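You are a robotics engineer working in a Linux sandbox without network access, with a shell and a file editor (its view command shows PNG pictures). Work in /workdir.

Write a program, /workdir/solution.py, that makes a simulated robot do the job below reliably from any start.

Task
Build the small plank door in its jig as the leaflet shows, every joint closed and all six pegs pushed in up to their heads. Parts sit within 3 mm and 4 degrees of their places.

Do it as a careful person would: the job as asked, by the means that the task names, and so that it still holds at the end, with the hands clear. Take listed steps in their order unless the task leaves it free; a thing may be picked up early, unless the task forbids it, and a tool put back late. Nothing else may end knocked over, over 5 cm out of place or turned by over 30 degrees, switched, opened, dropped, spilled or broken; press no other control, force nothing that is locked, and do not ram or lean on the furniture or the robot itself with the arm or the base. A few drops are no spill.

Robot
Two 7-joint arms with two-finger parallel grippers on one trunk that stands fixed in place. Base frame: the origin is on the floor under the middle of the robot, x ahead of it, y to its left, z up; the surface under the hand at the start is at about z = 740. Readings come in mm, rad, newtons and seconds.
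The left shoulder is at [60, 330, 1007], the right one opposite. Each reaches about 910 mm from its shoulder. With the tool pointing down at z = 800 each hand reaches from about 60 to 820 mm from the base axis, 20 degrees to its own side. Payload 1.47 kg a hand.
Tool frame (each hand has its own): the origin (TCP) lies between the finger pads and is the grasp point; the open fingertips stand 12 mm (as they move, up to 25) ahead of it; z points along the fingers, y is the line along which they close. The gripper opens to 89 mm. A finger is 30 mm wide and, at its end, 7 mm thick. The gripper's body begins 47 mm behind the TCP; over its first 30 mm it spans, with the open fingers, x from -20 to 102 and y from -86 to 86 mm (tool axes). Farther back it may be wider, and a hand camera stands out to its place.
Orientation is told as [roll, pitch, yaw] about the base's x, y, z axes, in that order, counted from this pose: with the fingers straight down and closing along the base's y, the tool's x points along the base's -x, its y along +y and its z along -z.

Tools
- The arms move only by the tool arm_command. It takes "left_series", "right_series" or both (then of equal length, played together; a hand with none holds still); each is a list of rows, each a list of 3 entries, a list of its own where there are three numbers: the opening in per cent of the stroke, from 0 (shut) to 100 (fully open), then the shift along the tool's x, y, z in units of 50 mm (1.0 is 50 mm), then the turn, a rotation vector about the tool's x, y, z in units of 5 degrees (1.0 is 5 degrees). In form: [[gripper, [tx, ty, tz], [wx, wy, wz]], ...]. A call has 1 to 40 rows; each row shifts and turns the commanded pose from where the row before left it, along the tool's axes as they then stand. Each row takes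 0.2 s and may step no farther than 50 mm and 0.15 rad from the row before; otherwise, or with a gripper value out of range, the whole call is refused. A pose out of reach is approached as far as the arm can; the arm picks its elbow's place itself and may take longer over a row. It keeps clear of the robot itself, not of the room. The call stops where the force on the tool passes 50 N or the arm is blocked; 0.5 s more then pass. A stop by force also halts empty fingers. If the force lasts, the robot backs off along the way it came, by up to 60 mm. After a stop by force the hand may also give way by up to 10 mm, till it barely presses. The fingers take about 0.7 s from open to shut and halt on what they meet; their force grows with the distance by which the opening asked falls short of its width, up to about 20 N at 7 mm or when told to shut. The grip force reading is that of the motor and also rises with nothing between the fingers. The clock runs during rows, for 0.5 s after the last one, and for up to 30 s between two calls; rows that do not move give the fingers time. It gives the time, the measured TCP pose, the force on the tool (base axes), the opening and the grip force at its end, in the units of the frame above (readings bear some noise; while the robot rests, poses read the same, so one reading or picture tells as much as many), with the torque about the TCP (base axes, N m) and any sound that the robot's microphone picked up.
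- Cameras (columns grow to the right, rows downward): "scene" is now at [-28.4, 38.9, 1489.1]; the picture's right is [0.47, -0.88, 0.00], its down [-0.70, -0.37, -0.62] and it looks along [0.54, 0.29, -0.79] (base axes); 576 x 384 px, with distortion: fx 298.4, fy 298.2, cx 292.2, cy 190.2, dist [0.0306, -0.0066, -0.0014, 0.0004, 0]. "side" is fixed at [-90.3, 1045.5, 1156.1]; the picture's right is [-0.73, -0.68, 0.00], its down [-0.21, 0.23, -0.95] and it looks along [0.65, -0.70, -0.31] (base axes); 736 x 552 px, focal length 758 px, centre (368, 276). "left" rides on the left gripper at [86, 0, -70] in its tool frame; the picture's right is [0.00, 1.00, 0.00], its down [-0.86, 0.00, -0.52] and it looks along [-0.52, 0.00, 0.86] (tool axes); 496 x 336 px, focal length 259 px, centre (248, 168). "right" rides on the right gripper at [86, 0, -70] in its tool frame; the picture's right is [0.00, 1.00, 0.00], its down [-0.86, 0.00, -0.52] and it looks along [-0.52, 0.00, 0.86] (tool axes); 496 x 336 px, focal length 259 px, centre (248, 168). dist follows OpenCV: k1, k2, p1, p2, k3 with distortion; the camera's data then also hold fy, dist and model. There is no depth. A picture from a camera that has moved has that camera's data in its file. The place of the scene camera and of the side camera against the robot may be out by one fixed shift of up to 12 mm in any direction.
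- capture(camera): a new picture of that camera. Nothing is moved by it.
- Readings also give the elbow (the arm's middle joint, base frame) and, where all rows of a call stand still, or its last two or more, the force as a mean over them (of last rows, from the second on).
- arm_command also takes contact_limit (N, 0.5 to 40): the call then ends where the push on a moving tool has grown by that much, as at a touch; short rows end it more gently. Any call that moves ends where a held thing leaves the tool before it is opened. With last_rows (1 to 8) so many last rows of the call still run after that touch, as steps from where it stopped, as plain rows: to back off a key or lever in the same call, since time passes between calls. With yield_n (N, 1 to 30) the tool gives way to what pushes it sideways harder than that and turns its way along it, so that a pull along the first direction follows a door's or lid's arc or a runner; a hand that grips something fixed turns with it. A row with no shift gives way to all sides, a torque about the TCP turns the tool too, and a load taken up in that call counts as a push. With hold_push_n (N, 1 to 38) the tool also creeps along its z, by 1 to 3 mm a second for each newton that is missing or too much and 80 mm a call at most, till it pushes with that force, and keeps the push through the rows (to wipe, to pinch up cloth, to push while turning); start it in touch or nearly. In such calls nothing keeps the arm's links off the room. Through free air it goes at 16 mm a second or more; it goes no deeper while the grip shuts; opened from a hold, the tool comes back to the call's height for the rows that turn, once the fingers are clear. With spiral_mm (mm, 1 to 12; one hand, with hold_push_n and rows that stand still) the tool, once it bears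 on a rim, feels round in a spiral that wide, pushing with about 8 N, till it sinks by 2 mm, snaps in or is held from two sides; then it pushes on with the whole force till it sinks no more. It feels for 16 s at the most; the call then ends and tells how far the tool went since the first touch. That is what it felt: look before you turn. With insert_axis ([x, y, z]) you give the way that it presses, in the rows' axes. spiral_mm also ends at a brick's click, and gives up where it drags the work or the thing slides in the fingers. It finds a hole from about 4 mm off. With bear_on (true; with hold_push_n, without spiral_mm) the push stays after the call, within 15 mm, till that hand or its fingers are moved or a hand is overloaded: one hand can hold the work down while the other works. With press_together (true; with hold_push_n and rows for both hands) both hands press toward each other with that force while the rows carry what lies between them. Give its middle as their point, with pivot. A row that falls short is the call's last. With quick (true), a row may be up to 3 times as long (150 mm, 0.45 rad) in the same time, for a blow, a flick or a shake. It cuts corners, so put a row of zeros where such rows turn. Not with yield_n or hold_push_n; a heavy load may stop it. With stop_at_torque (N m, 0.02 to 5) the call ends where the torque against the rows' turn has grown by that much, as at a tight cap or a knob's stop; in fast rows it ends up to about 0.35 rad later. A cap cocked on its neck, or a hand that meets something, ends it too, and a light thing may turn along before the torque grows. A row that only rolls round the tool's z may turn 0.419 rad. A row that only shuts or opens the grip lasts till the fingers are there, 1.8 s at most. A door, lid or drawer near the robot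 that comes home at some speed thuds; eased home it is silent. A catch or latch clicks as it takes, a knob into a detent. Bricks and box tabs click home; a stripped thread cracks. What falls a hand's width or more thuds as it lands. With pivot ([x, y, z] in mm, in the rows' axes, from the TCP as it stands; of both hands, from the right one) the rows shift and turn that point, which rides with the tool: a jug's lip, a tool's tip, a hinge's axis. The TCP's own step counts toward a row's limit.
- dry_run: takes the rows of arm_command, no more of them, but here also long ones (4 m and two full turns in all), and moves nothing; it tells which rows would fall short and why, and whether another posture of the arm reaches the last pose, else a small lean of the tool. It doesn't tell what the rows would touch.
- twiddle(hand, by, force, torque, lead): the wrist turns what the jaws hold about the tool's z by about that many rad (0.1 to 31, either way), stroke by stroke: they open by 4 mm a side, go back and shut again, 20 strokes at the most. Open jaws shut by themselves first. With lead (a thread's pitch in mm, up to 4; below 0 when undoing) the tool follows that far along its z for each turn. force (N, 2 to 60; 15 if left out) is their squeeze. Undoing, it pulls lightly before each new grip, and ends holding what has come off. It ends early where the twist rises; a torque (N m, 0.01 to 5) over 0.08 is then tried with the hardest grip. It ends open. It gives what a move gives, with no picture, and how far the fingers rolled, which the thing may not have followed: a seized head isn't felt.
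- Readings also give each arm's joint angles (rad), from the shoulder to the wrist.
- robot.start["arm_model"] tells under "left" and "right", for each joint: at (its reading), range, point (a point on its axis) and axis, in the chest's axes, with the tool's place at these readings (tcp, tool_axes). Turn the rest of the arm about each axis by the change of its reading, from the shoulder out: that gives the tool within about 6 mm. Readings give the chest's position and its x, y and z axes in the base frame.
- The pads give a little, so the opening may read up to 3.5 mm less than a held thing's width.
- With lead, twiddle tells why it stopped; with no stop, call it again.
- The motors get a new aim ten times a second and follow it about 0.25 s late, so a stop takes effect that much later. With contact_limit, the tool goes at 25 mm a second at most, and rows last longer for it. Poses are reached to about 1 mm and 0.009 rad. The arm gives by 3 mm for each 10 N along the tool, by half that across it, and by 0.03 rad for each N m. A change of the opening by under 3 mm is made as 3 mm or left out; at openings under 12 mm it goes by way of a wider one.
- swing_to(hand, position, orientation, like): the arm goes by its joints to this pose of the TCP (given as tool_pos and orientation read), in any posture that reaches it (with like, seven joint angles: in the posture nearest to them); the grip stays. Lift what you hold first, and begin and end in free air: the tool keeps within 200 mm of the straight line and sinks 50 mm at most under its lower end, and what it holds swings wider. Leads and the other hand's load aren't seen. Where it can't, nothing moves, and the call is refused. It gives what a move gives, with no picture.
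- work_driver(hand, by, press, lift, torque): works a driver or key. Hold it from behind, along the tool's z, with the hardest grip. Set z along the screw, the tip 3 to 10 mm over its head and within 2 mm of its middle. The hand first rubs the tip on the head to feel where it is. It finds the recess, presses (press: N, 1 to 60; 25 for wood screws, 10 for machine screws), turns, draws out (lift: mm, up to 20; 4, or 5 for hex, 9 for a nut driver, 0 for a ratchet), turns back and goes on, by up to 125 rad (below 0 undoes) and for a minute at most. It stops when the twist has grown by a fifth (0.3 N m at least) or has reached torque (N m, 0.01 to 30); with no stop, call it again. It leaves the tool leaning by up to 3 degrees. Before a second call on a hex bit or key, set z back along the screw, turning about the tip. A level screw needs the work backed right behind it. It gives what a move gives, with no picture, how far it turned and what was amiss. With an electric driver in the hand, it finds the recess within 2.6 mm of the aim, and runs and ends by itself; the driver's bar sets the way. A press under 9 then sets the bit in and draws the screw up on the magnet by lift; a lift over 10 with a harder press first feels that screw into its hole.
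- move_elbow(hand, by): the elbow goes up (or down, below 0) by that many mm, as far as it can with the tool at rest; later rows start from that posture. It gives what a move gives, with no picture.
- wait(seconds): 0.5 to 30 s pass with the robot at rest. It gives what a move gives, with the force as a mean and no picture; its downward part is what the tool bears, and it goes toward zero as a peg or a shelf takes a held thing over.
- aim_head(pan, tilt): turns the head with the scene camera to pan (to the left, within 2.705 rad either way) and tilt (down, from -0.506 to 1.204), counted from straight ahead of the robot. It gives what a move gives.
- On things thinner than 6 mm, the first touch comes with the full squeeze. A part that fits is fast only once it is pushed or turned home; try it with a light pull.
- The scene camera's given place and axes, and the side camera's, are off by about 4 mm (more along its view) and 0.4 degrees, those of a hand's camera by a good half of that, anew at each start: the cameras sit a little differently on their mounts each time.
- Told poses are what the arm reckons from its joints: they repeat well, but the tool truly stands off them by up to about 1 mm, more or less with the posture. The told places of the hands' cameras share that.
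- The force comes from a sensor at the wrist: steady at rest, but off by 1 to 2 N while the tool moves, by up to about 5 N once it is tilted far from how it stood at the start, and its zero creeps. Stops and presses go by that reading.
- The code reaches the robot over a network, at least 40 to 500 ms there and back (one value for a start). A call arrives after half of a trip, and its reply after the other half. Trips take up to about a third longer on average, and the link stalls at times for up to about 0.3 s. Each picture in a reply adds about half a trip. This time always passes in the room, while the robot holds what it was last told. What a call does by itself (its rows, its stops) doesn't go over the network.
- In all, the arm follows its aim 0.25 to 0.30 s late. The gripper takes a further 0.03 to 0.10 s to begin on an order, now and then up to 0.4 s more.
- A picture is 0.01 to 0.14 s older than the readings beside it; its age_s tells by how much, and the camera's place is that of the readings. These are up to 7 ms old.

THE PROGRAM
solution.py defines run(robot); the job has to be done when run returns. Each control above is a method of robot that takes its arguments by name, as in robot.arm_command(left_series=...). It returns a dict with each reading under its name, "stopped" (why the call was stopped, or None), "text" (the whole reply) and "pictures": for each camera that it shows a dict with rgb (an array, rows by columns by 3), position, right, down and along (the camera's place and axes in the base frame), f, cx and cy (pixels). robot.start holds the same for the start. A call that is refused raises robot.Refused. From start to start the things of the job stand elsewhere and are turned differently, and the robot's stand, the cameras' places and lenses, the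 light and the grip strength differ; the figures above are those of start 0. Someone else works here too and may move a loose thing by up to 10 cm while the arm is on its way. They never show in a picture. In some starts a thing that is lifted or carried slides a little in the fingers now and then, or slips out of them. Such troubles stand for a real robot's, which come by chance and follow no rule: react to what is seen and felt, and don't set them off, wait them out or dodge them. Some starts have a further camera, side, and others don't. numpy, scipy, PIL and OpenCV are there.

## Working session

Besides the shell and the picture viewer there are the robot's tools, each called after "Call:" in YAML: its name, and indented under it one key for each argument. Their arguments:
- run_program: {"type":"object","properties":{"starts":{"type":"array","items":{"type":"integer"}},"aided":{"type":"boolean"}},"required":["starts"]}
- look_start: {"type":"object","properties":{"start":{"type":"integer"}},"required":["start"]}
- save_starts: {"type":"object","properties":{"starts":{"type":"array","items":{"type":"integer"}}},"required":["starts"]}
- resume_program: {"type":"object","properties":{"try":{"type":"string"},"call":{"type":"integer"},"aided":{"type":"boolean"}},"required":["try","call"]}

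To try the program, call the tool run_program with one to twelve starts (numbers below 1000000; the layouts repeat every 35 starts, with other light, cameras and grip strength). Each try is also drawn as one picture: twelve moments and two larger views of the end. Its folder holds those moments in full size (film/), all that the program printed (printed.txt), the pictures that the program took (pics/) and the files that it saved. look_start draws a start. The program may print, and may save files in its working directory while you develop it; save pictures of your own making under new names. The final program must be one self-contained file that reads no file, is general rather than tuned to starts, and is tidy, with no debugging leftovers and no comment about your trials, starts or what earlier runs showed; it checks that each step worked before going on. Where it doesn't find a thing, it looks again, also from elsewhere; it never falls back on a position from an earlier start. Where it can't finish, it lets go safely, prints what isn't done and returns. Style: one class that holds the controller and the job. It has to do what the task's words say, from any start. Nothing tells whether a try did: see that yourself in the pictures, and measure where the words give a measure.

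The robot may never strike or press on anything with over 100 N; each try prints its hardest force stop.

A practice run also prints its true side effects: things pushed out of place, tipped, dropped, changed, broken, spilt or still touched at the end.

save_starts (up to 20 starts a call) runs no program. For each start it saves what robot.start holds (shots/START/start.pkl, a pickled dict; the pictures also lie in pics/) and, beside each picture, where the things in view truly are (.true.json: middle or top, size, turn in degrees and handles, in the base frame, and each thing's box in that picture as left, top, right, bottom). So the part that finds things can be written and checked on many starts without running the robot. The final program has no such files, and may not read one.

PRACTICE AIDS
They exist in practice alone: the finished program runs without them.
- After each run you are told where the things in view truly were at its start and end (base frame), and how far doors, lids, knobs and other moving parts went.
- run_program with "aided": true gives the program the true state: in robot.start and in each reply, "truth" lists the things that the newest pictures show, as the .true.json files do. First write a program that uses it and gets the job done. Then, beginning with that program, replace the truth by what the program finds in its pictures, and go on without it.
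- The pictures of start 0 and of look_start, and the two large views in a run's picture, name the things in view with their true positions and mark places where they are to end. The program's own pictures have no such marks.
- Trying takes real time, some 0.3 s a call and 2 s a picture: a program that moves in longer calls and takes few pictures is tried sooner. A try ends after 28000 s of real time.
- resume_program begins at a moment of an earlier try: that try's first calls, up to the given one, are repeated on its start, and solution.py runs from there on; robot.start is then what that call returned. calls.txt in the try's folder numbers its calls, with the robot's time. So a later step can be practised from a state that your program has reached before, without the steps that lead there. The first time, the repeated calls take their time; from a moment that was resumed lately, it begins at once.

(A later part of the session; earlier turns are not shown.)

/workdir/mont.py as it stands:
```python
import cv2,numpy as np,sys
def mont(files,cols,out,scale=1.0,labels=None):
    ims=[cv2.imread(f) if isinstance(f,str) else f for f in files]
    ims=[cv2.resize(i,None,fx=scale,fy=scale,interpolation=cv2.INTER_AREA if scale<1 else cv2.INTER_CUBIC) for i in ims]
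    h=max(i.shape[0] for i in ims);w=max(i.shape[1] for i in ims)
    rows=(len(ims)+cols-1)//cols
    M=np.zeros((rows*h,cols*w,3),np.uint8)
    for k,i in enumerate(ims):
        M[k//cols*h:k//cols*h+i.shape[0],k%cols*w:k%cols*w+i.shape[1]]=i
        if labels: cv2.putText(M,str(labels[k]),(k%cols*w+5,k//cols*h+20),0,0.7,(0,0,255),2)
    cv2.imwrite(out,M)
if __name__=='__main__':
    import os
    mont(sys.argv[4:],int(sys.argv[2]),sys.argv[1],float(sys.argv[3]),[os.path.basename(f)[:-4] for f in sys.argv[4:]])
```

```bash
cd /workdir; python3 -c "
from mont import *
import pickle
L=pickle.load(open('runs/006_start1/log.pkl','rb'))
g=lambda i:list(L[i]['pictures'].values())[0]['rgb'][...,::-1].copy()
I=(5,11,15,16,18,19,20,21,22)
mont([g(i) for i in I],3,'view/a.png',1.33,I)
"
```

```text
(no output)
```

View /workdir/view/a.png

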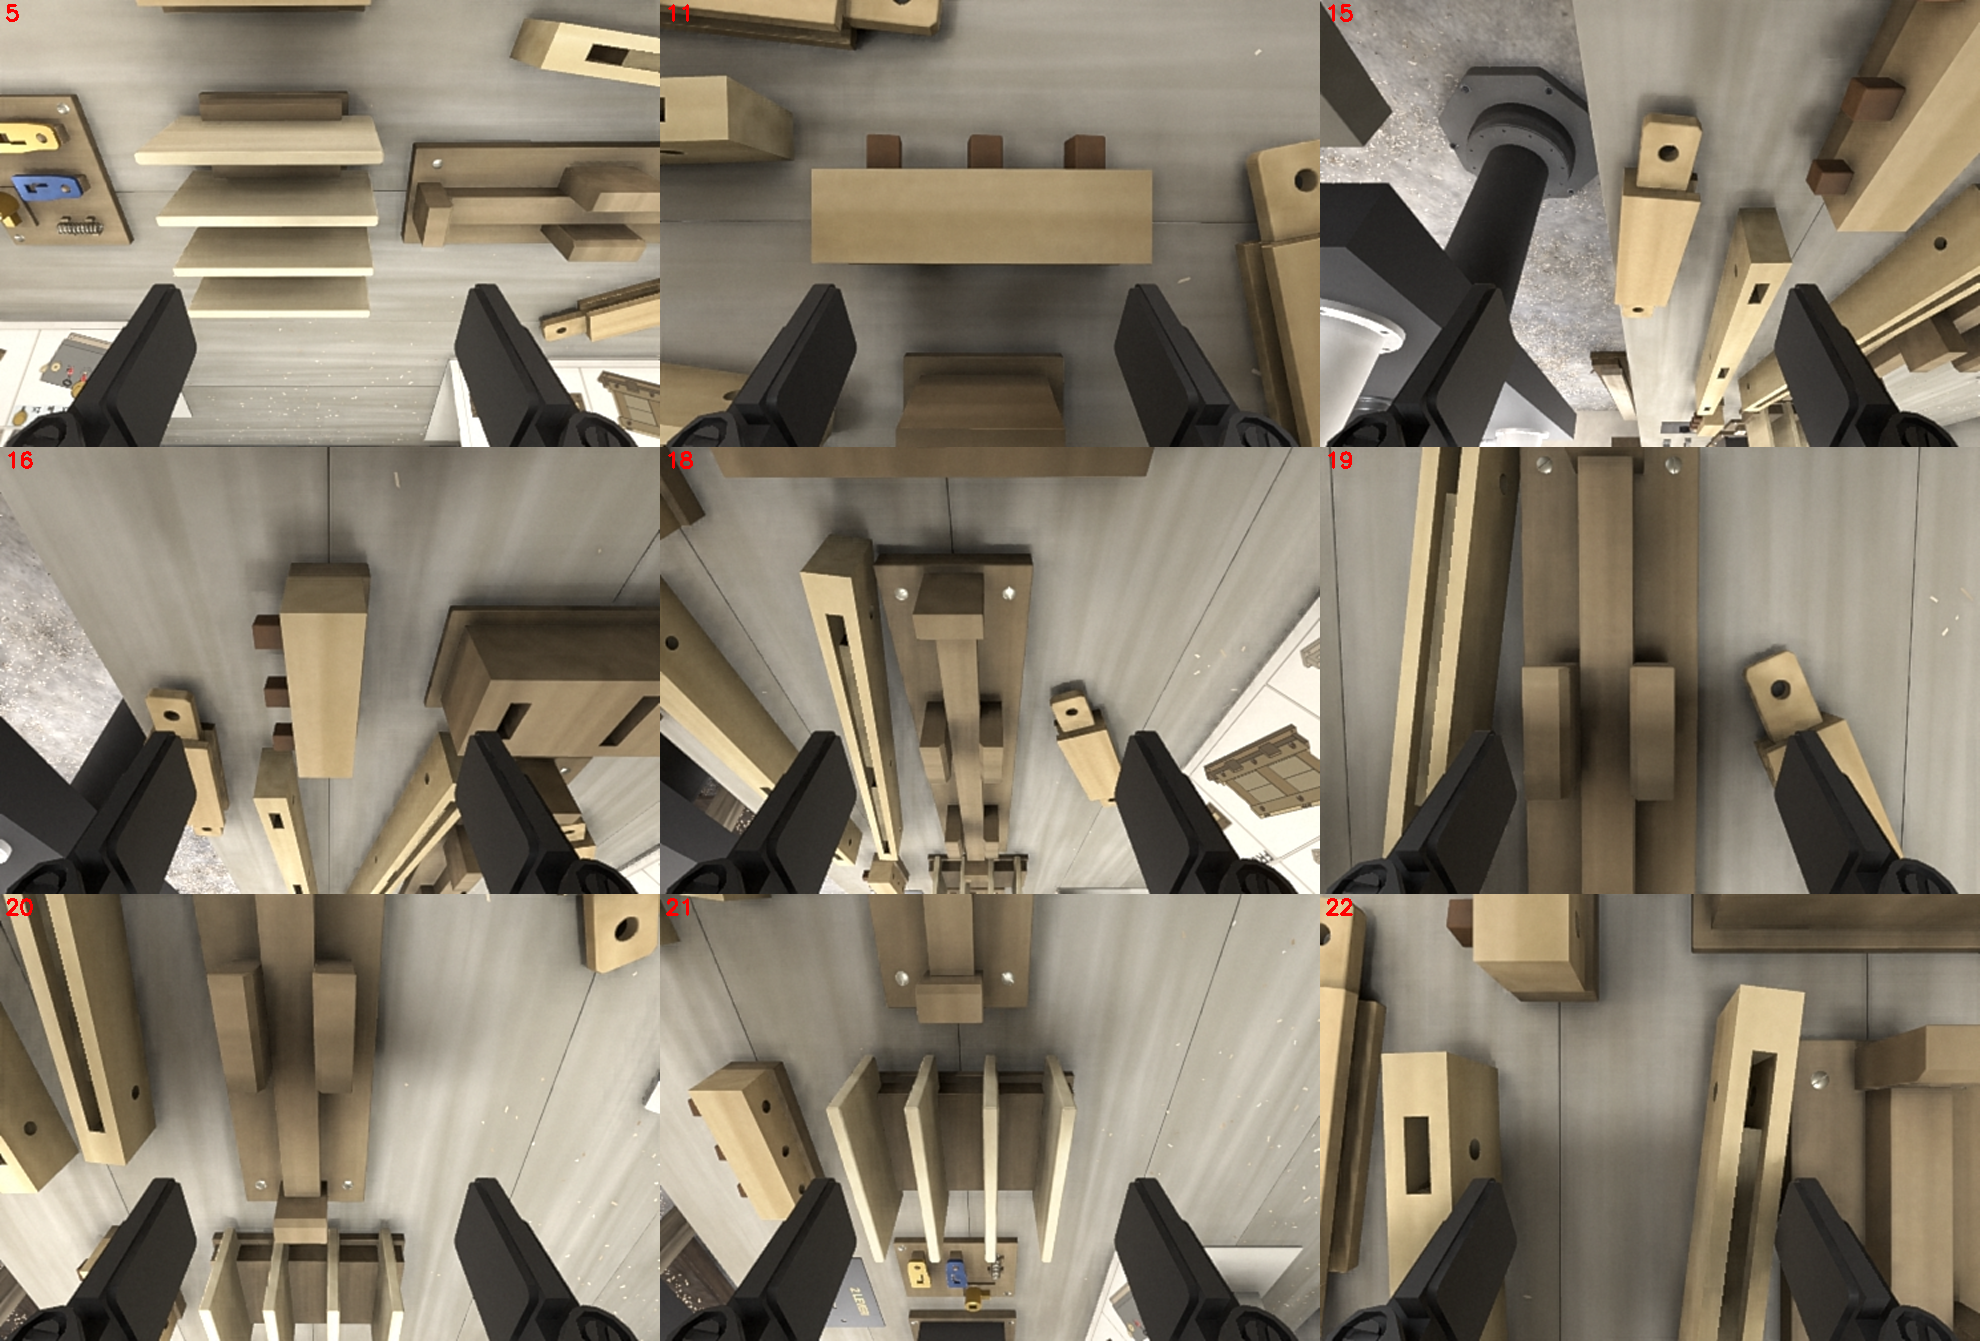

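```bash
cd /workdir; cat > dev/p1.py <<'E'
"""Builds the small plank door in its jig: stile, rails, boards, top stile, pegs.

Lengths are in mm, angles in rad, and poses are 4 x 4 matrices in the base frame. Each thing is
modelled as it stands in the finished door: x through the door, y along the jig, z up.
"""
from itertools import combinations, product
from types import SimpleNamespace as Record

import cv2
import numpy as np
from scipy.spatial import ConvexHull, cKDTree
from scipy.spatial.transform import Rotation

X, Y, Z = np.eye(3)
norm = np.linalg.norm


# ---------------------------------------------------------------- poses

def shift(*offset):
    pose = np.eye(4)
    pose[:3, 3] = np.ravel(offset)
    return pose


def turn(vector):
    pose = np.eye(4)
    pose[:3, :3] = cv2.Rodrigues(np.asarray(vector, float))[0]
    return pose


def frame(x, y, z, origin):
    pose = np.eye(4)
    pose[:3] = np.column_stack([x, y, z, origin])
    return pose


def inverse(pose):
    return frame(*pose[:3, :3], -pose[:3, 3] @ pose[:3, :3])


def apply(pose, points):
    return np.asarray(points) @ pose[:3, :3].T + pose[:3, 3]


def unit(vector):
    return vector / np.maximum(norm(vector, axis=-1, keepdims=True), 1e-9)


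def offset(a, b):
    """Shift and turn that lead from pose a to pose b, in a's axes."""
    step = inverse(a) @ b
    return np.r_[step[:3, 3], Rotation.from_matrix(step[:3, :3]).as_rotvec()]


def nudge(pose, step):
    return pose @ shift(step[:3]) @ turn(step[3:])


def placed(pose, origin):
    return frame(*pose[:3, :3].T, origin)


# ---------------------------------------------------------------- solids

def block(*spans):
    """Corners of a box; each span is (from, to), or a length centred on zero."""
    return np.array(list(product(*[s if np.ndim(s) else (-s / 2, s / 2) for s in spans])), float)


def depth_in(solid, points):
    """How far points, in the solid's axes, lie inside it; below zero outside."""
    return -(points @ solid.normals.T + solid.levels).reshape(len(points), *solid.layout).max(2).min(1)


def piece_faces(corners):
    equations = ConvexHull(corners).equations
    return equations[np.unique(equations.round(4) + 0.0, axis=0, return_index=True)[1]]


def piece_edges(corners, faces, spacing):
    """Rows of point, direction and the two face normals along the edges of a convex piece."""
    on_face = np.abs(corners @ faces[:, :3].T + faces[:, 3]) < 1e-4
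    for i, j in combinations(range(len(faces)), 2):
        ends = corners[on_face[:, i] & on_face[:, j]]
        if len(ends) >= 2:
            direction = unit(np.cross(faces[i, :3], faces[j, :3]))
            a, b = ends[np.argsort(ends @ direction)[[0, -1]]]
            count = int(round(norm(b - a) ** 0.75 * 2 / spacing))
            for k in range(count):
                yield np.r_[a + (b - a) * (k + 0.5) / count, direction, faces[i, :3], faces[j, :3]]


def piece_skin(corners, faces, spacing):
    """Rows of point and normal spread over the faces of a convex piece."""
    for face in faces:
        u = unit(np.cross(face[:3], np.eye(3)[np.argmin(np.abs(face[:3]))]))
        axes = np.array([u, np.cross(face[:3], u)])
        flat = corners[np.abs(corners @ face[:3] + face[3]) < 1e-4] @ axes.T
        ticks = [np.linspace(a, b, 2 * max(1, round((b - a) / spacing)) + 1)[1::2]
                 for a, b in zip(flat.min(0), flat.max(0))]
        points = np.stack(np.meshgrid(*ticks), -1).reshape(-1, 2) @ axes - face[:3] * face[3]
        points = points[(points @ faces[:, :3].T + faces[:, 3]).max(1) < 1e-3]
        yield np.c_[points, np.tile(face[:3], (len(points), 1))]


def make_solid(name, pieces, holes=(), spacing=4.0):
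    """A union of convex pieces with its visible edges and skin; holes are rims on faces across x."""
    faces = [piece_faces(p) for p in pieces]
    most = max(map(len, faces))
    planes = np.vstack([f[np.arange(most) % len(f)] for f in faces])
    corners = np.vstack(pieces)
    solid = Record(name=name, pieces=pieces, normals=planes[:, :3], levels=planes[:, 3],
                   layout=(len(pieces), most), low=corners.min(0), high=corners.max(0))
    edges = np.array([e for p, f in zip(pieces, faces) for e in piece_edges(p, f, spacing)])
    across = np.cross(edges[:, 3:6], edges[:, 6:9])
    filled = np.mean([depth_in(solid, edges[:, :3] + 0.1 * (np.cos(a) * edges[:, 6:9] + np.sin(a) * across)) > 0
                      for a in (np.arange(24) + 0.5) * np.pi / 12], axis=0)
    edges = np.c_[edges, filled][(np.abs(filled - 0.5) > 0.03) & (filled < 0.9)]
    rims = [np.r_[c + HOLE_RADIUS * (np.cos(a) * Y + np.sin(a) * Z), np.cos(a) * Z - np.sin(a) * Y,
                  np.sign(c[0]) * X, np.sign(c[0]) * X, 0.25]
            for c in holes for a in np.arange(10) * np.pi / 5]
    solid.edges = np.vstack([edges, *rims])
    skin = np.vstack([s for p, f in zip(pieces, faces) for s in piece_skin(p, f, 1.6 * spacing)])
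    solid.skin = skin[depth_in(solid, skin[:, :3] + 0.1 * skin[:, 3:]) < 0]
    solid.cloud = np.vstack([corners, edges[:, :3], solid.skin[:, :3]])
    return solid


def hides(solid, eye, points, slack=0.05):
    """Which of the sight lines from the eye to the points, all in the solid's axes, it cuts."""
    rays = points - eye
    rays[np.abs(rays) < 1e-9] = 1e-9
    a, b = (solid.low + slack - eye) / rays, (solid.high - slack - eye) / rays
    cut = np.maximum(np.minimum(a, b).max(1), 0) < np.minimum(np.maximum(a, b).min(1), 1)
    if cut.any():
        rate = (solid.normals @ rays[cut].T + 1e-9).reshape(*solid.layout, -1)
        at = -(solid.normals @ eye + solid.levels + slack).reshape(*solid.layout, 1) / rate
        enter = np.maximum(np.where(rate < 0, at, 0).max(1), 0)
        cut[cut] = (enter < np.minimum(np.where(rate > 0, at, 1).min(1), 1)).any(0)
    return cut


E
cat > dev/p2.py <<'E'
# ---------------------------------------------------------------- pictures

def make_view(picture):
    """A picture with its camera, its gradients and how wood-coloured each pixel is."""
    rgb = cv2.GaussianBlur(picture["rgb"].astype(np.float32), (0, 0), 0.6)
    grey = rgb.mean(2)
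    warmth = cv2.GaussianBlur(np.log((rgb[..., 0] + 8) / (rgb[..., 2] + 8)), (0, 0), 0.8)
    lit = (grey > 0.7 * np.median(grey)) & (rgb.max(2) < 250)
    cast = np.percentile(warmth[lit], 20) if lit.any() else 0.0
    tint = cv2.GaussianBlur(rgb[..., 0] - np.float32(np.exp(cast)) * rgb[..., 2], (0, 0), 0.5)
    slopes = [cv2.Sobel(c, cv2.CV_32F, dx, 1 - dx, scale=1 / 8) for dx in (1, 0) for c in (grey, tint)]
    right, along = unit(np.array(picture["right"])), unit(np.array(picture["along"]))
    down = unit(np.cross(along, right))
    return Record(pose=frame(np.cross(down, along), down, along, picture["position"]), focal=picture["f"],
                  centre=np.array([picture["cx"], picture["cy"]]) - 0.5, size=np.array(grey.shape[::-1]),
                  rgb=picture["rgb"], slopes=cv2.merge(slopes), blinds=[],
                  tones=cv2.merge([grey, warmth - np.float32(cast), cv2.GaussianBlur(grey, (0, 0), 3) + 20]))


def project(view, points):
    """Pixels of points, and whether they lie in the picture."""
    local = (points - view.pose[:3, 3]) @ view.pose[:3, :3]
    pixels = local[..., :2] * (view.focal / np.maximum(local[..., 2:], 1)) + view.centre
    return pixels, (local[..., 2] > 25) & ((pixels > 3) & (pixels < view.size - 4)).all(-1)


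def sample(image, pixels):
    flat = pixels.reshape(-1, 2).astype(np.float32)
    grid = np.zeros((len(flat) // 512 + 1, 512, 2), np.float32)
    grid.reshape(-1, 2)[:len(flat)] = flat
    values = cv2.remap(image, grid, None, cv2.INTER_LINEAR).reshape(-1, *image.shape[2:])
    return values[:len(flat)].reshape(pixels.shape[:-1] + image.shape[2:])


def in_sight(view, points, things, own=None):
    seen = project(view, points)[1]
    for thing in [*view.blinds, *things, *([own] if own and all(t is not own for t in things) else [])]:
        if seen.any():
            back = inverse(thing.pose)
            seen[seen] = ~hides(thing.solid, apply(back, view.pose[:3, 3]), apply(back, points[seen]),
                                0.05 if thing is own else getattr(thing, "slack", 0.5))
    return seen


def visible_edges(view, thing, things):
    """The thing's outline and sharp creases as far as the view shows them."""
    edges = thing.solid.edges
    sight = unit(apply(inverse(thing.pose), view.pose[:3, 3]) - edges[:, :3])
    a, b = (edges[:, 6:9] * sight).sum(1), (edges[:, 9:12] * sight).sum(1)
    hollow = edges[:, 12] > 0.65
    keep = hollow | ((np.maximum(a, b) > 0.12) & ((edges[:, 12] < 0.35) | (a * b < 0)))
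    edges = edges[keep & (np.abs((edges[:, 3:6] * sight).sum(1)) < 0.95)]
    return edges[in_sight(view, apply(thing.pose, edges[:, :3]), things, thing)]


def match_edges(view, pose, edges, reach):
    """For each model edge point: how far the picture's edge lies beside it, and how that moves with the pose."""
    relative = inverse(view.pose) @ pose
    local, along = apply(relative, edges[:, :3]), edges[:, 3:6] @ relative[:3, :3].T
    depth = np.maximum(local[:, 2:], 1)
    ray = local[:, :2] / depth
    tangent = unit(along[:, :2] - ray * along[:, 2:])
    normal = tangent[:, ::-1] * (1, -1)
    pixels = ray * view.focal + view.centre
    steps = np.arange(-np.ceil(reach) - 1, np.ceil(reach) + 2)
    slopes = sample(view.slopes, pixels[:, None] + steps[:, None] * normal[:, None])
    across, lengthwise = (norm(slopes[..., :2] * d[:, None, :1] + slopes[..., 2:] * d[:, None, 1:], axis=2)
                          for d in (normal, tangent))
    before, here, after = across[:, :-2], across[:, 1:-1], across[:, 2:]
    contrast = here / (sample(view.tones, pixels)[:, 2:] + 1)
    peak = (here >= before) & (here > after) & (here > 1.8 * lengthwise[:, 1:-1]) & (contrast > 0.012)
    gap = steps[1:-1] + np.clip(0.5 * (after - before) / np.maximum(2 * here - before - after, 1e-6), -0.5, 0.5)
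    strength = peak * contrast / (contrast + 0.03)
    best = np.arange(len(edges)), (strength * np.exp(-(gap / reach) ** 2)).argmax(1)
    pull = np.c_[normal, -(normal * ray).sum(1)] * view.focal / depth
    own_pull = pull @ relative[:3, :3]
    return Record(gap=gap[best], strength=strength[best], scale=view.focal / depth[:, 0],
                  by_thing=np.c_[own_pull, np.cross(edges[:, :3], own_pull)],
                  by_camera=-np.c_[pull, np.cross(local, pull)])


def match_weights(match, reach):
    return 0.5 * match.strength / (1 + (match.gap / (0.35 * reach)) ** 2) ** 2


def refine(thing, views, things, spread, reaches=(5, 3, 2, 1.5)):
    """Moves the thing's pose onto its edges in the views; spread is the doubt along and about its axes."""
    first, stiffness = thing.pose, 1 / np.square(np.maximum(spread, 1e-5))
    for stage, reach in enumerate(reaches):
        if stage % 2 == 0:
            seen = [(v, e) for v in views for e in [visible_edges(v, thing, things)] if len(e) > 3]
        for _ in range(2):
            matrix, vector = np.diag(stiffness), stiffness * offset(thing.pose, first)
            for view, edges in seen:
                match = match_edges(view, thing.pose, edges, reach)
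                weighted = match.by_thing.T * match_weights(match, reach)
                matrix += weighted @ match.by_thing
                vector += weighted @ match.gap
            thing.pose = nudge(thing.pose, np.linalg.solve(matrix, vector))
    return thing


E
cat > dev/meas.py <<'E'
import pickle,sys
HOLE_RADIUS=4.2
exec(open('/workdir/dev/p1.py').read()); exec(open('/workdir/dev/p2.py').read())
sys.path.insert(0,'/workdir'); from mont import mont
np.set_printoptions(suppress=True,linewidth=200,precision=2)
def draw(view,things,s=2,only=None):
    im=cv2.resize(view.rgb[...,::-1],None,fx=s,fy=s,interpolation=cv2.INTER_CUBIC)
    for t in only or things:
        e=visible_edges(view,t,things)
        for p in project(view,apply(t.pose,e[:,:3]))[0]: cv2.circle(im,tuple((((p+.5)*s-.5)*16).astype(int)),14,(0,0,255),-1,cv2.LINE_AA,4)
    return im
P=dict(mw=8.6,me=24.6,mm=34.6,pitch=160,gd=7,hz=0,hr=4.2, body=120,te=24,tm=34,tt=8,rg=8.6,rgd=9,rh=80,
  jw=80,jl=448,jz=8,bw=22,bz=22,cy0=55,cy1=105,cx0=11.5,cx1=27,cz=55,cc=3,cch=6,sy0=200.5,sy1=216,sw=30,sz=55,
  pw=30,pl=110,pz=42,px=-15,tw=56,tl=150,tz=46,tbw=68,tbl=162,tbz=6,tp=55,ts=9.5,tse=25.5,tsm=35.5,rw=100,rl=160,rz=8,rbz=28,rbw=90,rbl=150)
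def build(P):
    global HOLE_RADIUS
    p=Record(**P); HOLE_RADIUS=p.hr; S={}
    S['stile']=make_solid('stile',[block((s*p.mw/2,s*11),400,40) for s in(-1,1)]+[block(p.mw,(s*(p.pitch+p.me/2),s*200),40) for s in(-1,1)]+[block(p.mw,(s*p.mm/2,s*(p.pitch-p.me/2)),(-20,20-p.gd)) for s in(-1,1)],[np.array([x,y,p.hz]) for x in(-11,11) for y in(-p.pitch,0,p.pitch)])
    H=[np.array([x*p.tt/2,0,z*p.rh]) for x in(-1,1) for z in(-1,1)]
    ten=lambda w:np.r_[block(p.tt,w,194),block(p.tt-3,w-3,198)]
    S['end']=make_solid('end',[block((s*p.rg/2,s*11),40,p.body) for s in(-1,1)]+[block(p.rg,(-20,20-p.rgd),p.body),ten(p.te)],H)
    S['mid']=make_solid('mid',[block((s*p.rg/2,s*11),50,p.body) for s in(-1,1)]+[block(p.rg,50-2*p.rgd,p.body),ten(p.tm)],H)
    S['jig']=make_solid('jig',[block(p.jw,p.jl,(0,p.jz)),block(p.bw,2*p.sy0,(p.jz,p.bz))]+[np.r_[block((s*p.cx0,s*p.cx1),(t*p.cy0,t*p.cy1),(p.jz,p.cz-p.cch)),block((s*(p.cx0+p.cc),s*p.cx1),(t*p.cy0,t*p.cy1),(p.cz,p.cz))] for s in(-1,1) for t in(-1,1)]+[np.r_[block(p.sw,(t*p.sy0,t*p.sy1),(p.jz,p.sz-p.cch)),block(p.sw,(t*(p.sy0+p.cc),t*p.sy1),(p.sz,p.sz))] for t in(-1,1)])
    S['pb']=make_solid('pb',[block(p.pw,p.pl,(0,p.pz))]+[block((-p.pw/2+p.px,-p.pw/2),(y-6,y+6),(21,33)) for y in(-38,0,38)])
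    S['stand']=make_solid('stand',[block(p.tbl,p.tbw,(0,p.tbz)),block(p.tl,p.tw,(p.tbz,p.tz))])
    S['rack']=make_solid('rack',[block(p.rl,p.rw,(0,p.rz)),block(p.rbl,p.rbw,(p.rz,p.rbz))]+[np.r_[block(8,129,63),block(5,132,66)]+(x,0,41) for x in(-60,-20,20,60)])
    return S
A=pickle.load(open('/workdir/runs/004_start1/log.pkl','rb'))[4:]; Bq=pickle.load(open('/workdir/runs/006_start1/log.pkl','rb'))[:24]
V=[make_view(o['pictures']['left']) for o in A+Bq]; nA=len(A)
for i,v in enumerate(V): v.p0=v.pose; v.late=i>=nA+12
V=[v for i,v in enumerate(V) if i not in(11,nA,nA+13,nA+14)]
rz=lambda d:turn(Z*np.radians(d))
flat=lambda yaw:rz(yaw-90)@turn(Y*np.pi/2)
T=[('stile',shift(540,323,760)@rz(-8),1),('stile',shift(447,302,760)@rz(2)@turn(Y*np.pi),1),('end',shift(374,473,751)@flat(-6),1),('end',shift(738,315,751)@flat(-156),0),('mid',shift(543,742,751)@flat(-78),0),
 ('jig',shift(632,281,740),0),('pb',shift(477,591,740),0),('pb',shift(477,-29,740),0),('stand',shift(622,571,740),0),('rack',shift(622,-30,740),0)]
S=build(P); TH=[Record(k=k,solid=S[k],pose=p,moved=m) for k,p,m in T]
if __name__=='__main__':
    mont([draw(V[i],TH) for i in map(int,sys.argv[1:])],2,'/workdir/view/a.png',1,sys.argv[1:])
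E
python3 dev/meas.py 3 5 9 17 28 31
```

```text
(no output)
```

View /workdir/view/a.png

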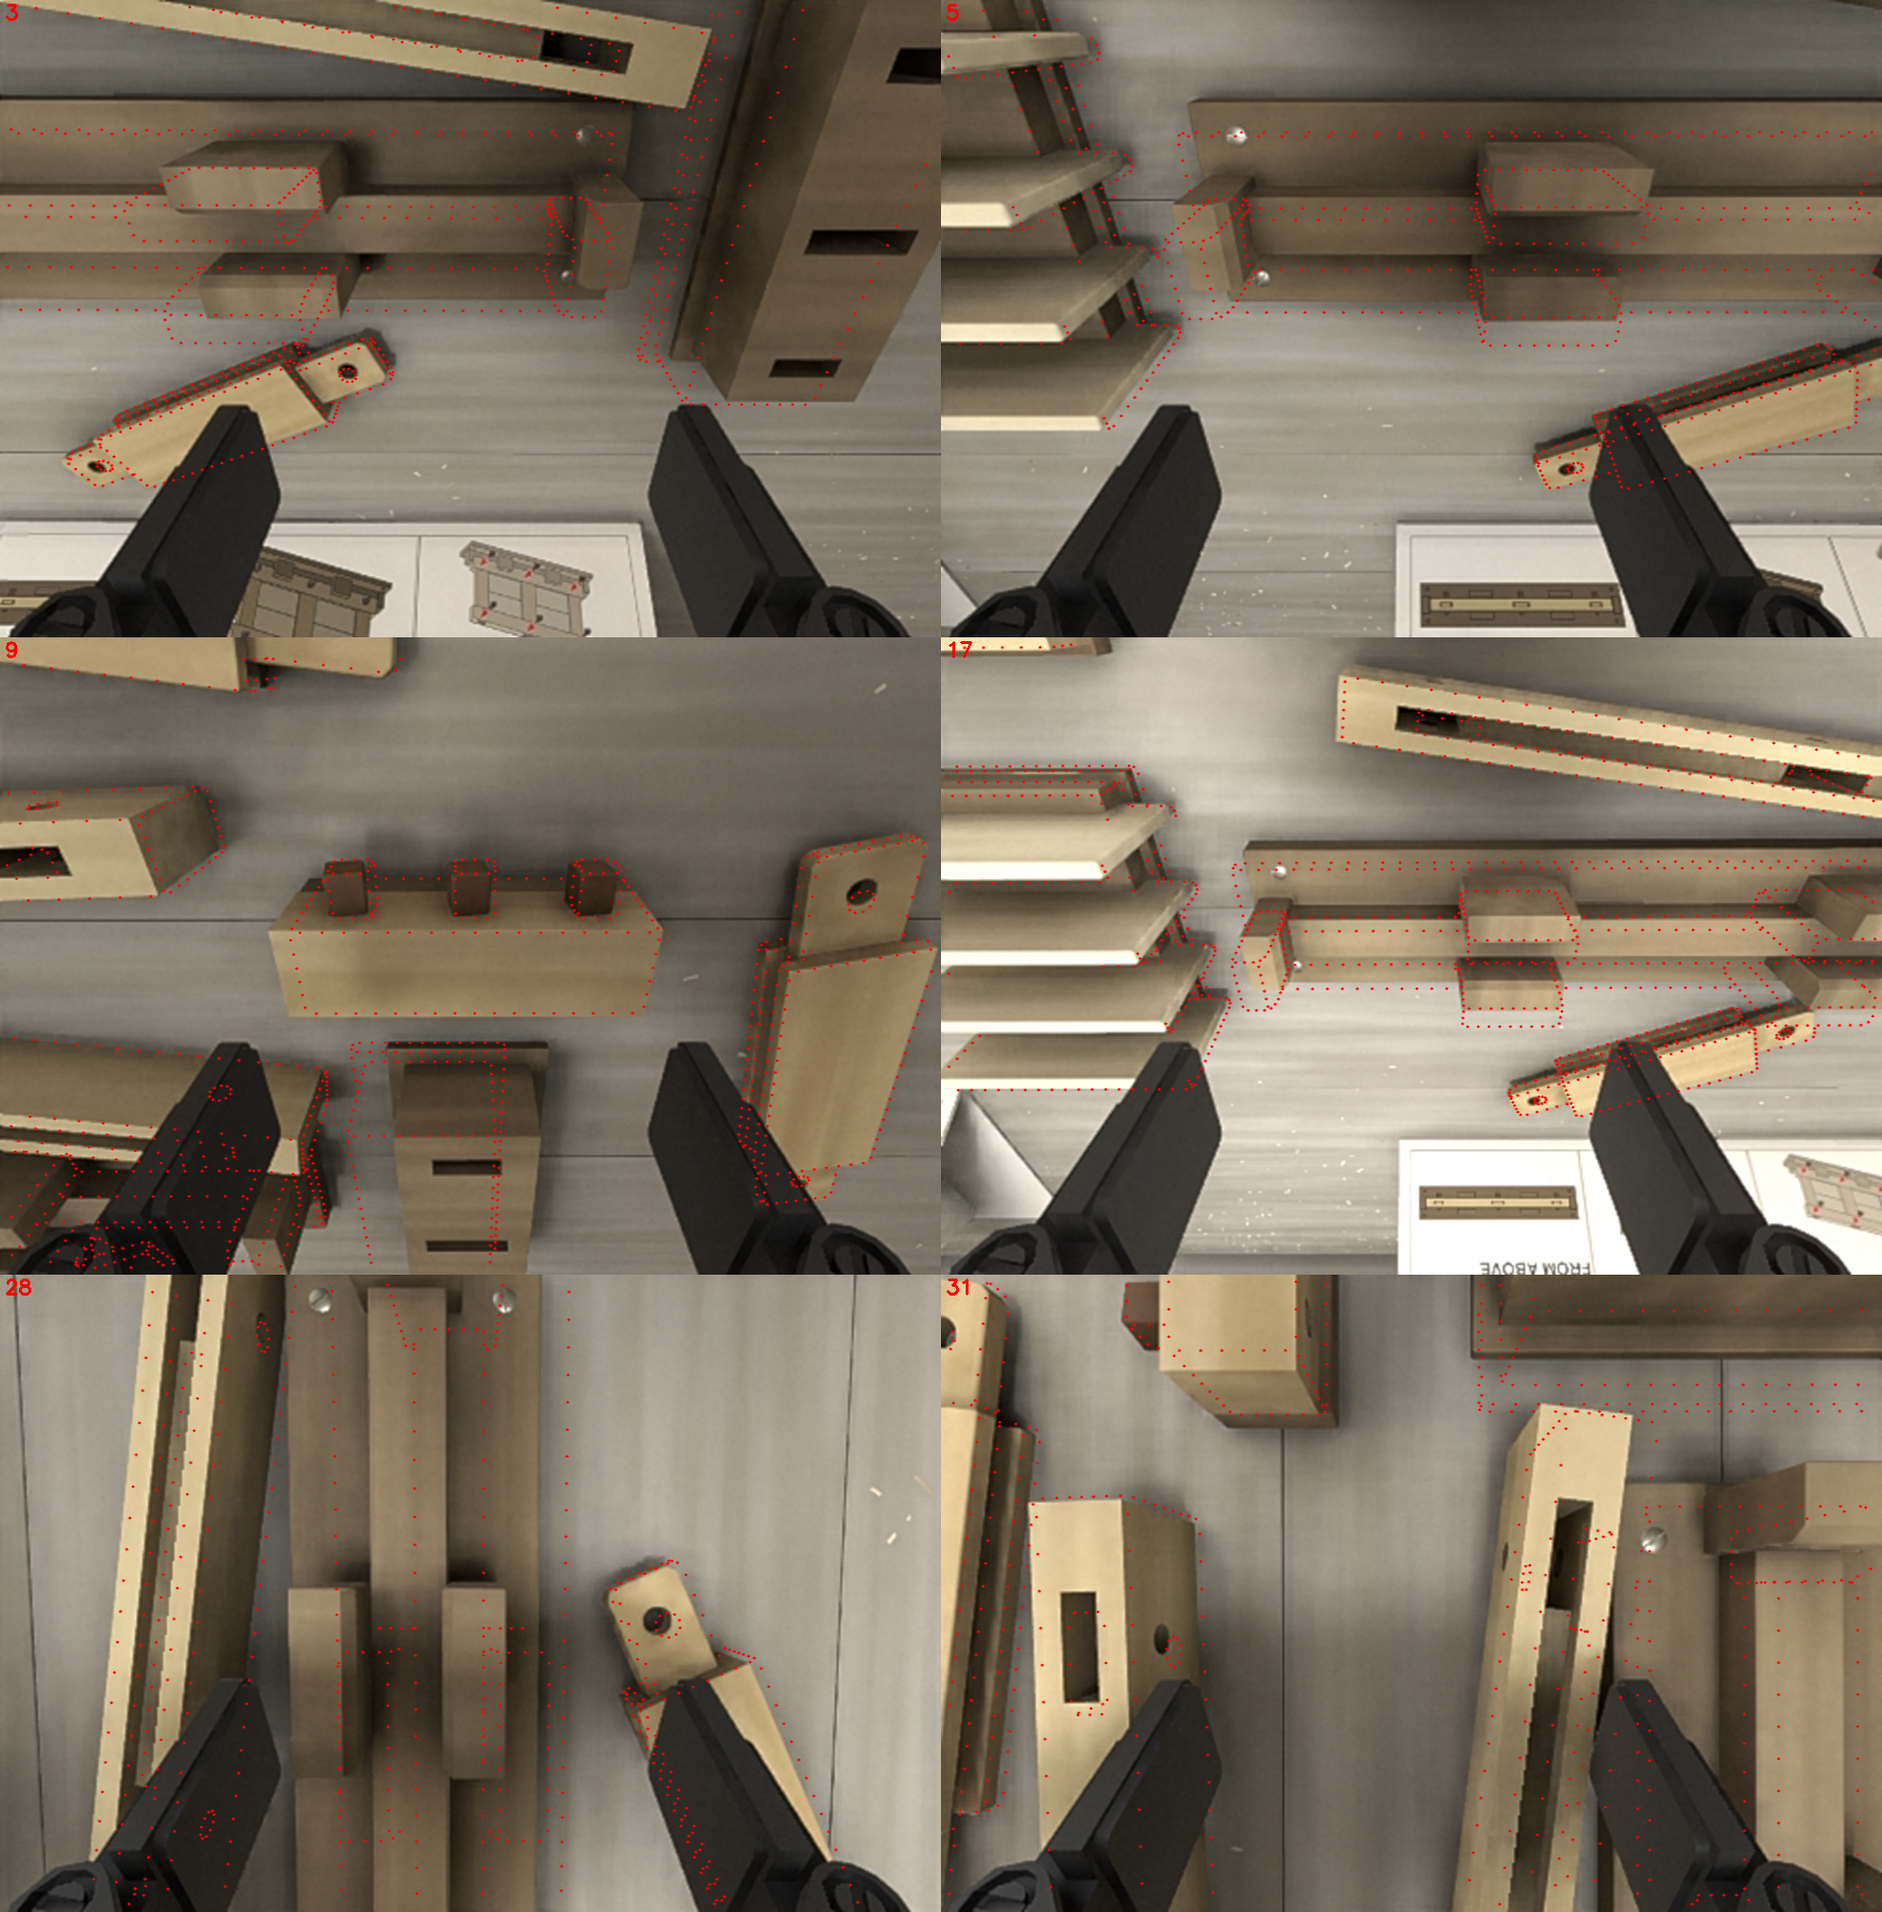

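```bash
cd /workdir; cat > dev/meas2.py <<'E'
from meas import *
import meas
P.update(pitch=162,me=26,mm=36,hr=3.7,jl=440,sy1=214,jz=8,bz=24,cy0=60,cy1=110,cz=56,cc=2.5,cx1=26,pl=120,gd=10,rw=90,rbw=80,rl=164)
S=build(P)
TH[5].pose=shift(622,291,740); TH[8].pose=shift(622,591,740)
def fingers(w,tip): return make_solid('f',[block(34,(s*(w/2-2),s*(w/2+10)),(tip-30,tip+3)) for s in(-1,1)]+[block(36,(s*(w/2-2),s*(w/2+15)),(tip-55,tip-14)) for s in(-1,1)]+[block(36,(s*(w/2-2),s*(w/2+45)),(tip-85,tip-40)) for s in(-1,1)])
a=np.arctan2(.5175,.8557); MOUNT=frame(Y,[-np.cos(a),0,-np.sin(a)],[-np.sin(a),0,np.cos(a)],[86,0,-70])
F=fingers(88.8,12)
cal=np.eye(4); keys=list(P); P0=dict(P); cc=np.zeros(2)
for it,reach in enumerate((10,10,8,8,6,6,5,4,4,3,3,2.5,2,2,1.5,1.5,1.5,1.5)):
    S=build(P)
    if it%4==0 or any(len(S[k].edges)!=len(D[k]) for k in S):
        D={k:np.zeros((len(S[k].edges),3,len(keys))) for k in S}
        for j,k in enumerate(keys):
            S2=build({**P,k:P[k]+2e-3})
            for n in S:
                if len(S2[n].edges)==len(S[n].edges):
                    d=(S2[n].edges[:,:3]-S[n].edges[:,:3])/2e-3; d[norm(d,axis=1)>5]=0; D[n][:,:,j]=d
    for k in S: S[k].edges=np.c_[S[k].edges,np.arange(len(S[k].edges))]
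    for t in TH: t.solid=S[t.k]
    n=len(keys)+6+6*len(TH); H=np.zeros((n,n)); g=np.zeros(n); res=[]
    for v in V:
        v.pose=v.p0@cal; v.blinds=[Record(solid=F,pose=v.p0@inverse(MOUNT))]
        for ti,t in enumerate(TH):
            if t.moved and v.late: continue
            e=visible_edges(v,t,TH)
            if len(e)<3: continue
            m=match_edges(v,t.pose,e,reach); J=np.zeros((len(e),n))
            J[:,:len(keys)]=np.einsum('ni,nij->nj',m.by_thing[:,:3],D[t.k][e[:,-1].astype(int)])
            J[:,len(keys):len(keys)+6]=m.by_camera; o=len(keys)+6+6*ti; J[:,o:o+6]=m.by_thing
            w=match_weights(m,reach); H+=J.T*w@J; g+=J.T*w@m.gap; res+=list(m.gap[m.strength>0])
    pr=np.r_[np.ones(len(keys))*.1,np.ones(6)*.01,np.tile([.01,.01,.01,10,10,10],len(TH))]
    for ti in range(5,10): o=len(keys)+6+6*ti; pr[o+2]=1e3; pr[o+3:o+5]=1e8
    d=np.linalg.solve(H+np.diag(pr),g)
    for j,k in enumerate(keys): P[k]+=d[j]
    P['cc']=max(P['cc'],1); P['cch']=max(P['cch'],1)
    cal=nudge(cal,d[len(keys):len(keys)+6])
    for ti,t in enumerate(TH): o=len(keys)+6+6*ti; t.pose=nudge(t.pose,d[o:o+6])
print(np.median(np.abs(res)),'cal',offset(np.eye(4),cal)*[1,1,1,57.3,57.3,57.3])
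print({k:round(float(v),1) for k,v in P.items()})
for t in TH: print(t.k,t.pose[:3,3],np.degrees(Rotation.from_matrix(t.pose[:3,:3]).as_rotvec()))
mont([draw(V[i],TH,1.9) for i in (3,5,28,29)],2,'/workdir/view/a.png',1)
E
cd dev; time python3 meas2.py
```

```text
0.2238915418935201 cal [ 1.81  0.07  1.03  0.01 -0.17  0.03]
{'mw': 8.5, 'me': 26.4, 'mm': 36.8, 'pitch': 165.0, 'gd': 7.0, 'hz': -3.1, 'hr': 4.5, 'body': 119.7, 'te': 25.5, 'tm': 35.1, 'tt': 7.5, 'rg': 10.1, 'rgd': 11.1, 'rh': 83.0, 'jw': 83.5, 'jl': 443.7, 'jz': 13.5, 'bw': 22.8, 'bz': 29.5, 'cy0': 63.3, 'cy1': 112.9, 'cx0': 11.5, 'cx1': 27.8, 'cz': 53.4, 'cc': 2.9, 'cch': 5.1, 'sy0': 200.8, 'sy1': 217.9, 'sw': 31.6, 'sz': 51.5, 'pw': 32.3, 'pl': 115.9, 'pz': 41.9, 'px': -13.8, 'tw': 55.9, 'tl': 147.7, 'tz': 45.7, 'tbw': 71.7, 'tbl': 163.5, 'tbz': 5.4, 'tp': 55.0, 'ts': 9.5, 'tse': 25.5, 'tsm': 35.5, 'rw': 98.9, 'rl': 155.5, 'rz': 7.0, 'rbz': 23.6, 'rbw': 89.6, 'rbl': 150.3}
stile [539.76 322.34 760.25] [-0.07 -0.19 -7.87]
stile [446.39 301.15 760.32] [   2.81 -179.91    0.37]
end [374.02 472.57 750.44] [ 74.46  65.29 -73.23]
end [737.5  313.8  750.74] [-86.92  55.68  86.56]
mid [542.57 740.95 751.23] [ 121.37   11.95 -120.8 ]
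jig [621.27 289.22 740.11] [-0.01 -0.01 -0.04]
pb [477.37 589.51 740.02] [-0.   -0.   -0.02]
pb [476.82 -30.87 740.  ] [-0.  -0.  -0.2]
stand [621.38 589.4  740.18] [-0.   -0.   -0.06]
rack [620.79 -30.79 739.98] [-0.   -0.   -0.14]<string>:138: RuntimeWarning: divide by zero encountered in divide

real	2m39.386s
user	4m46.461s
sys	0m1.008s
```

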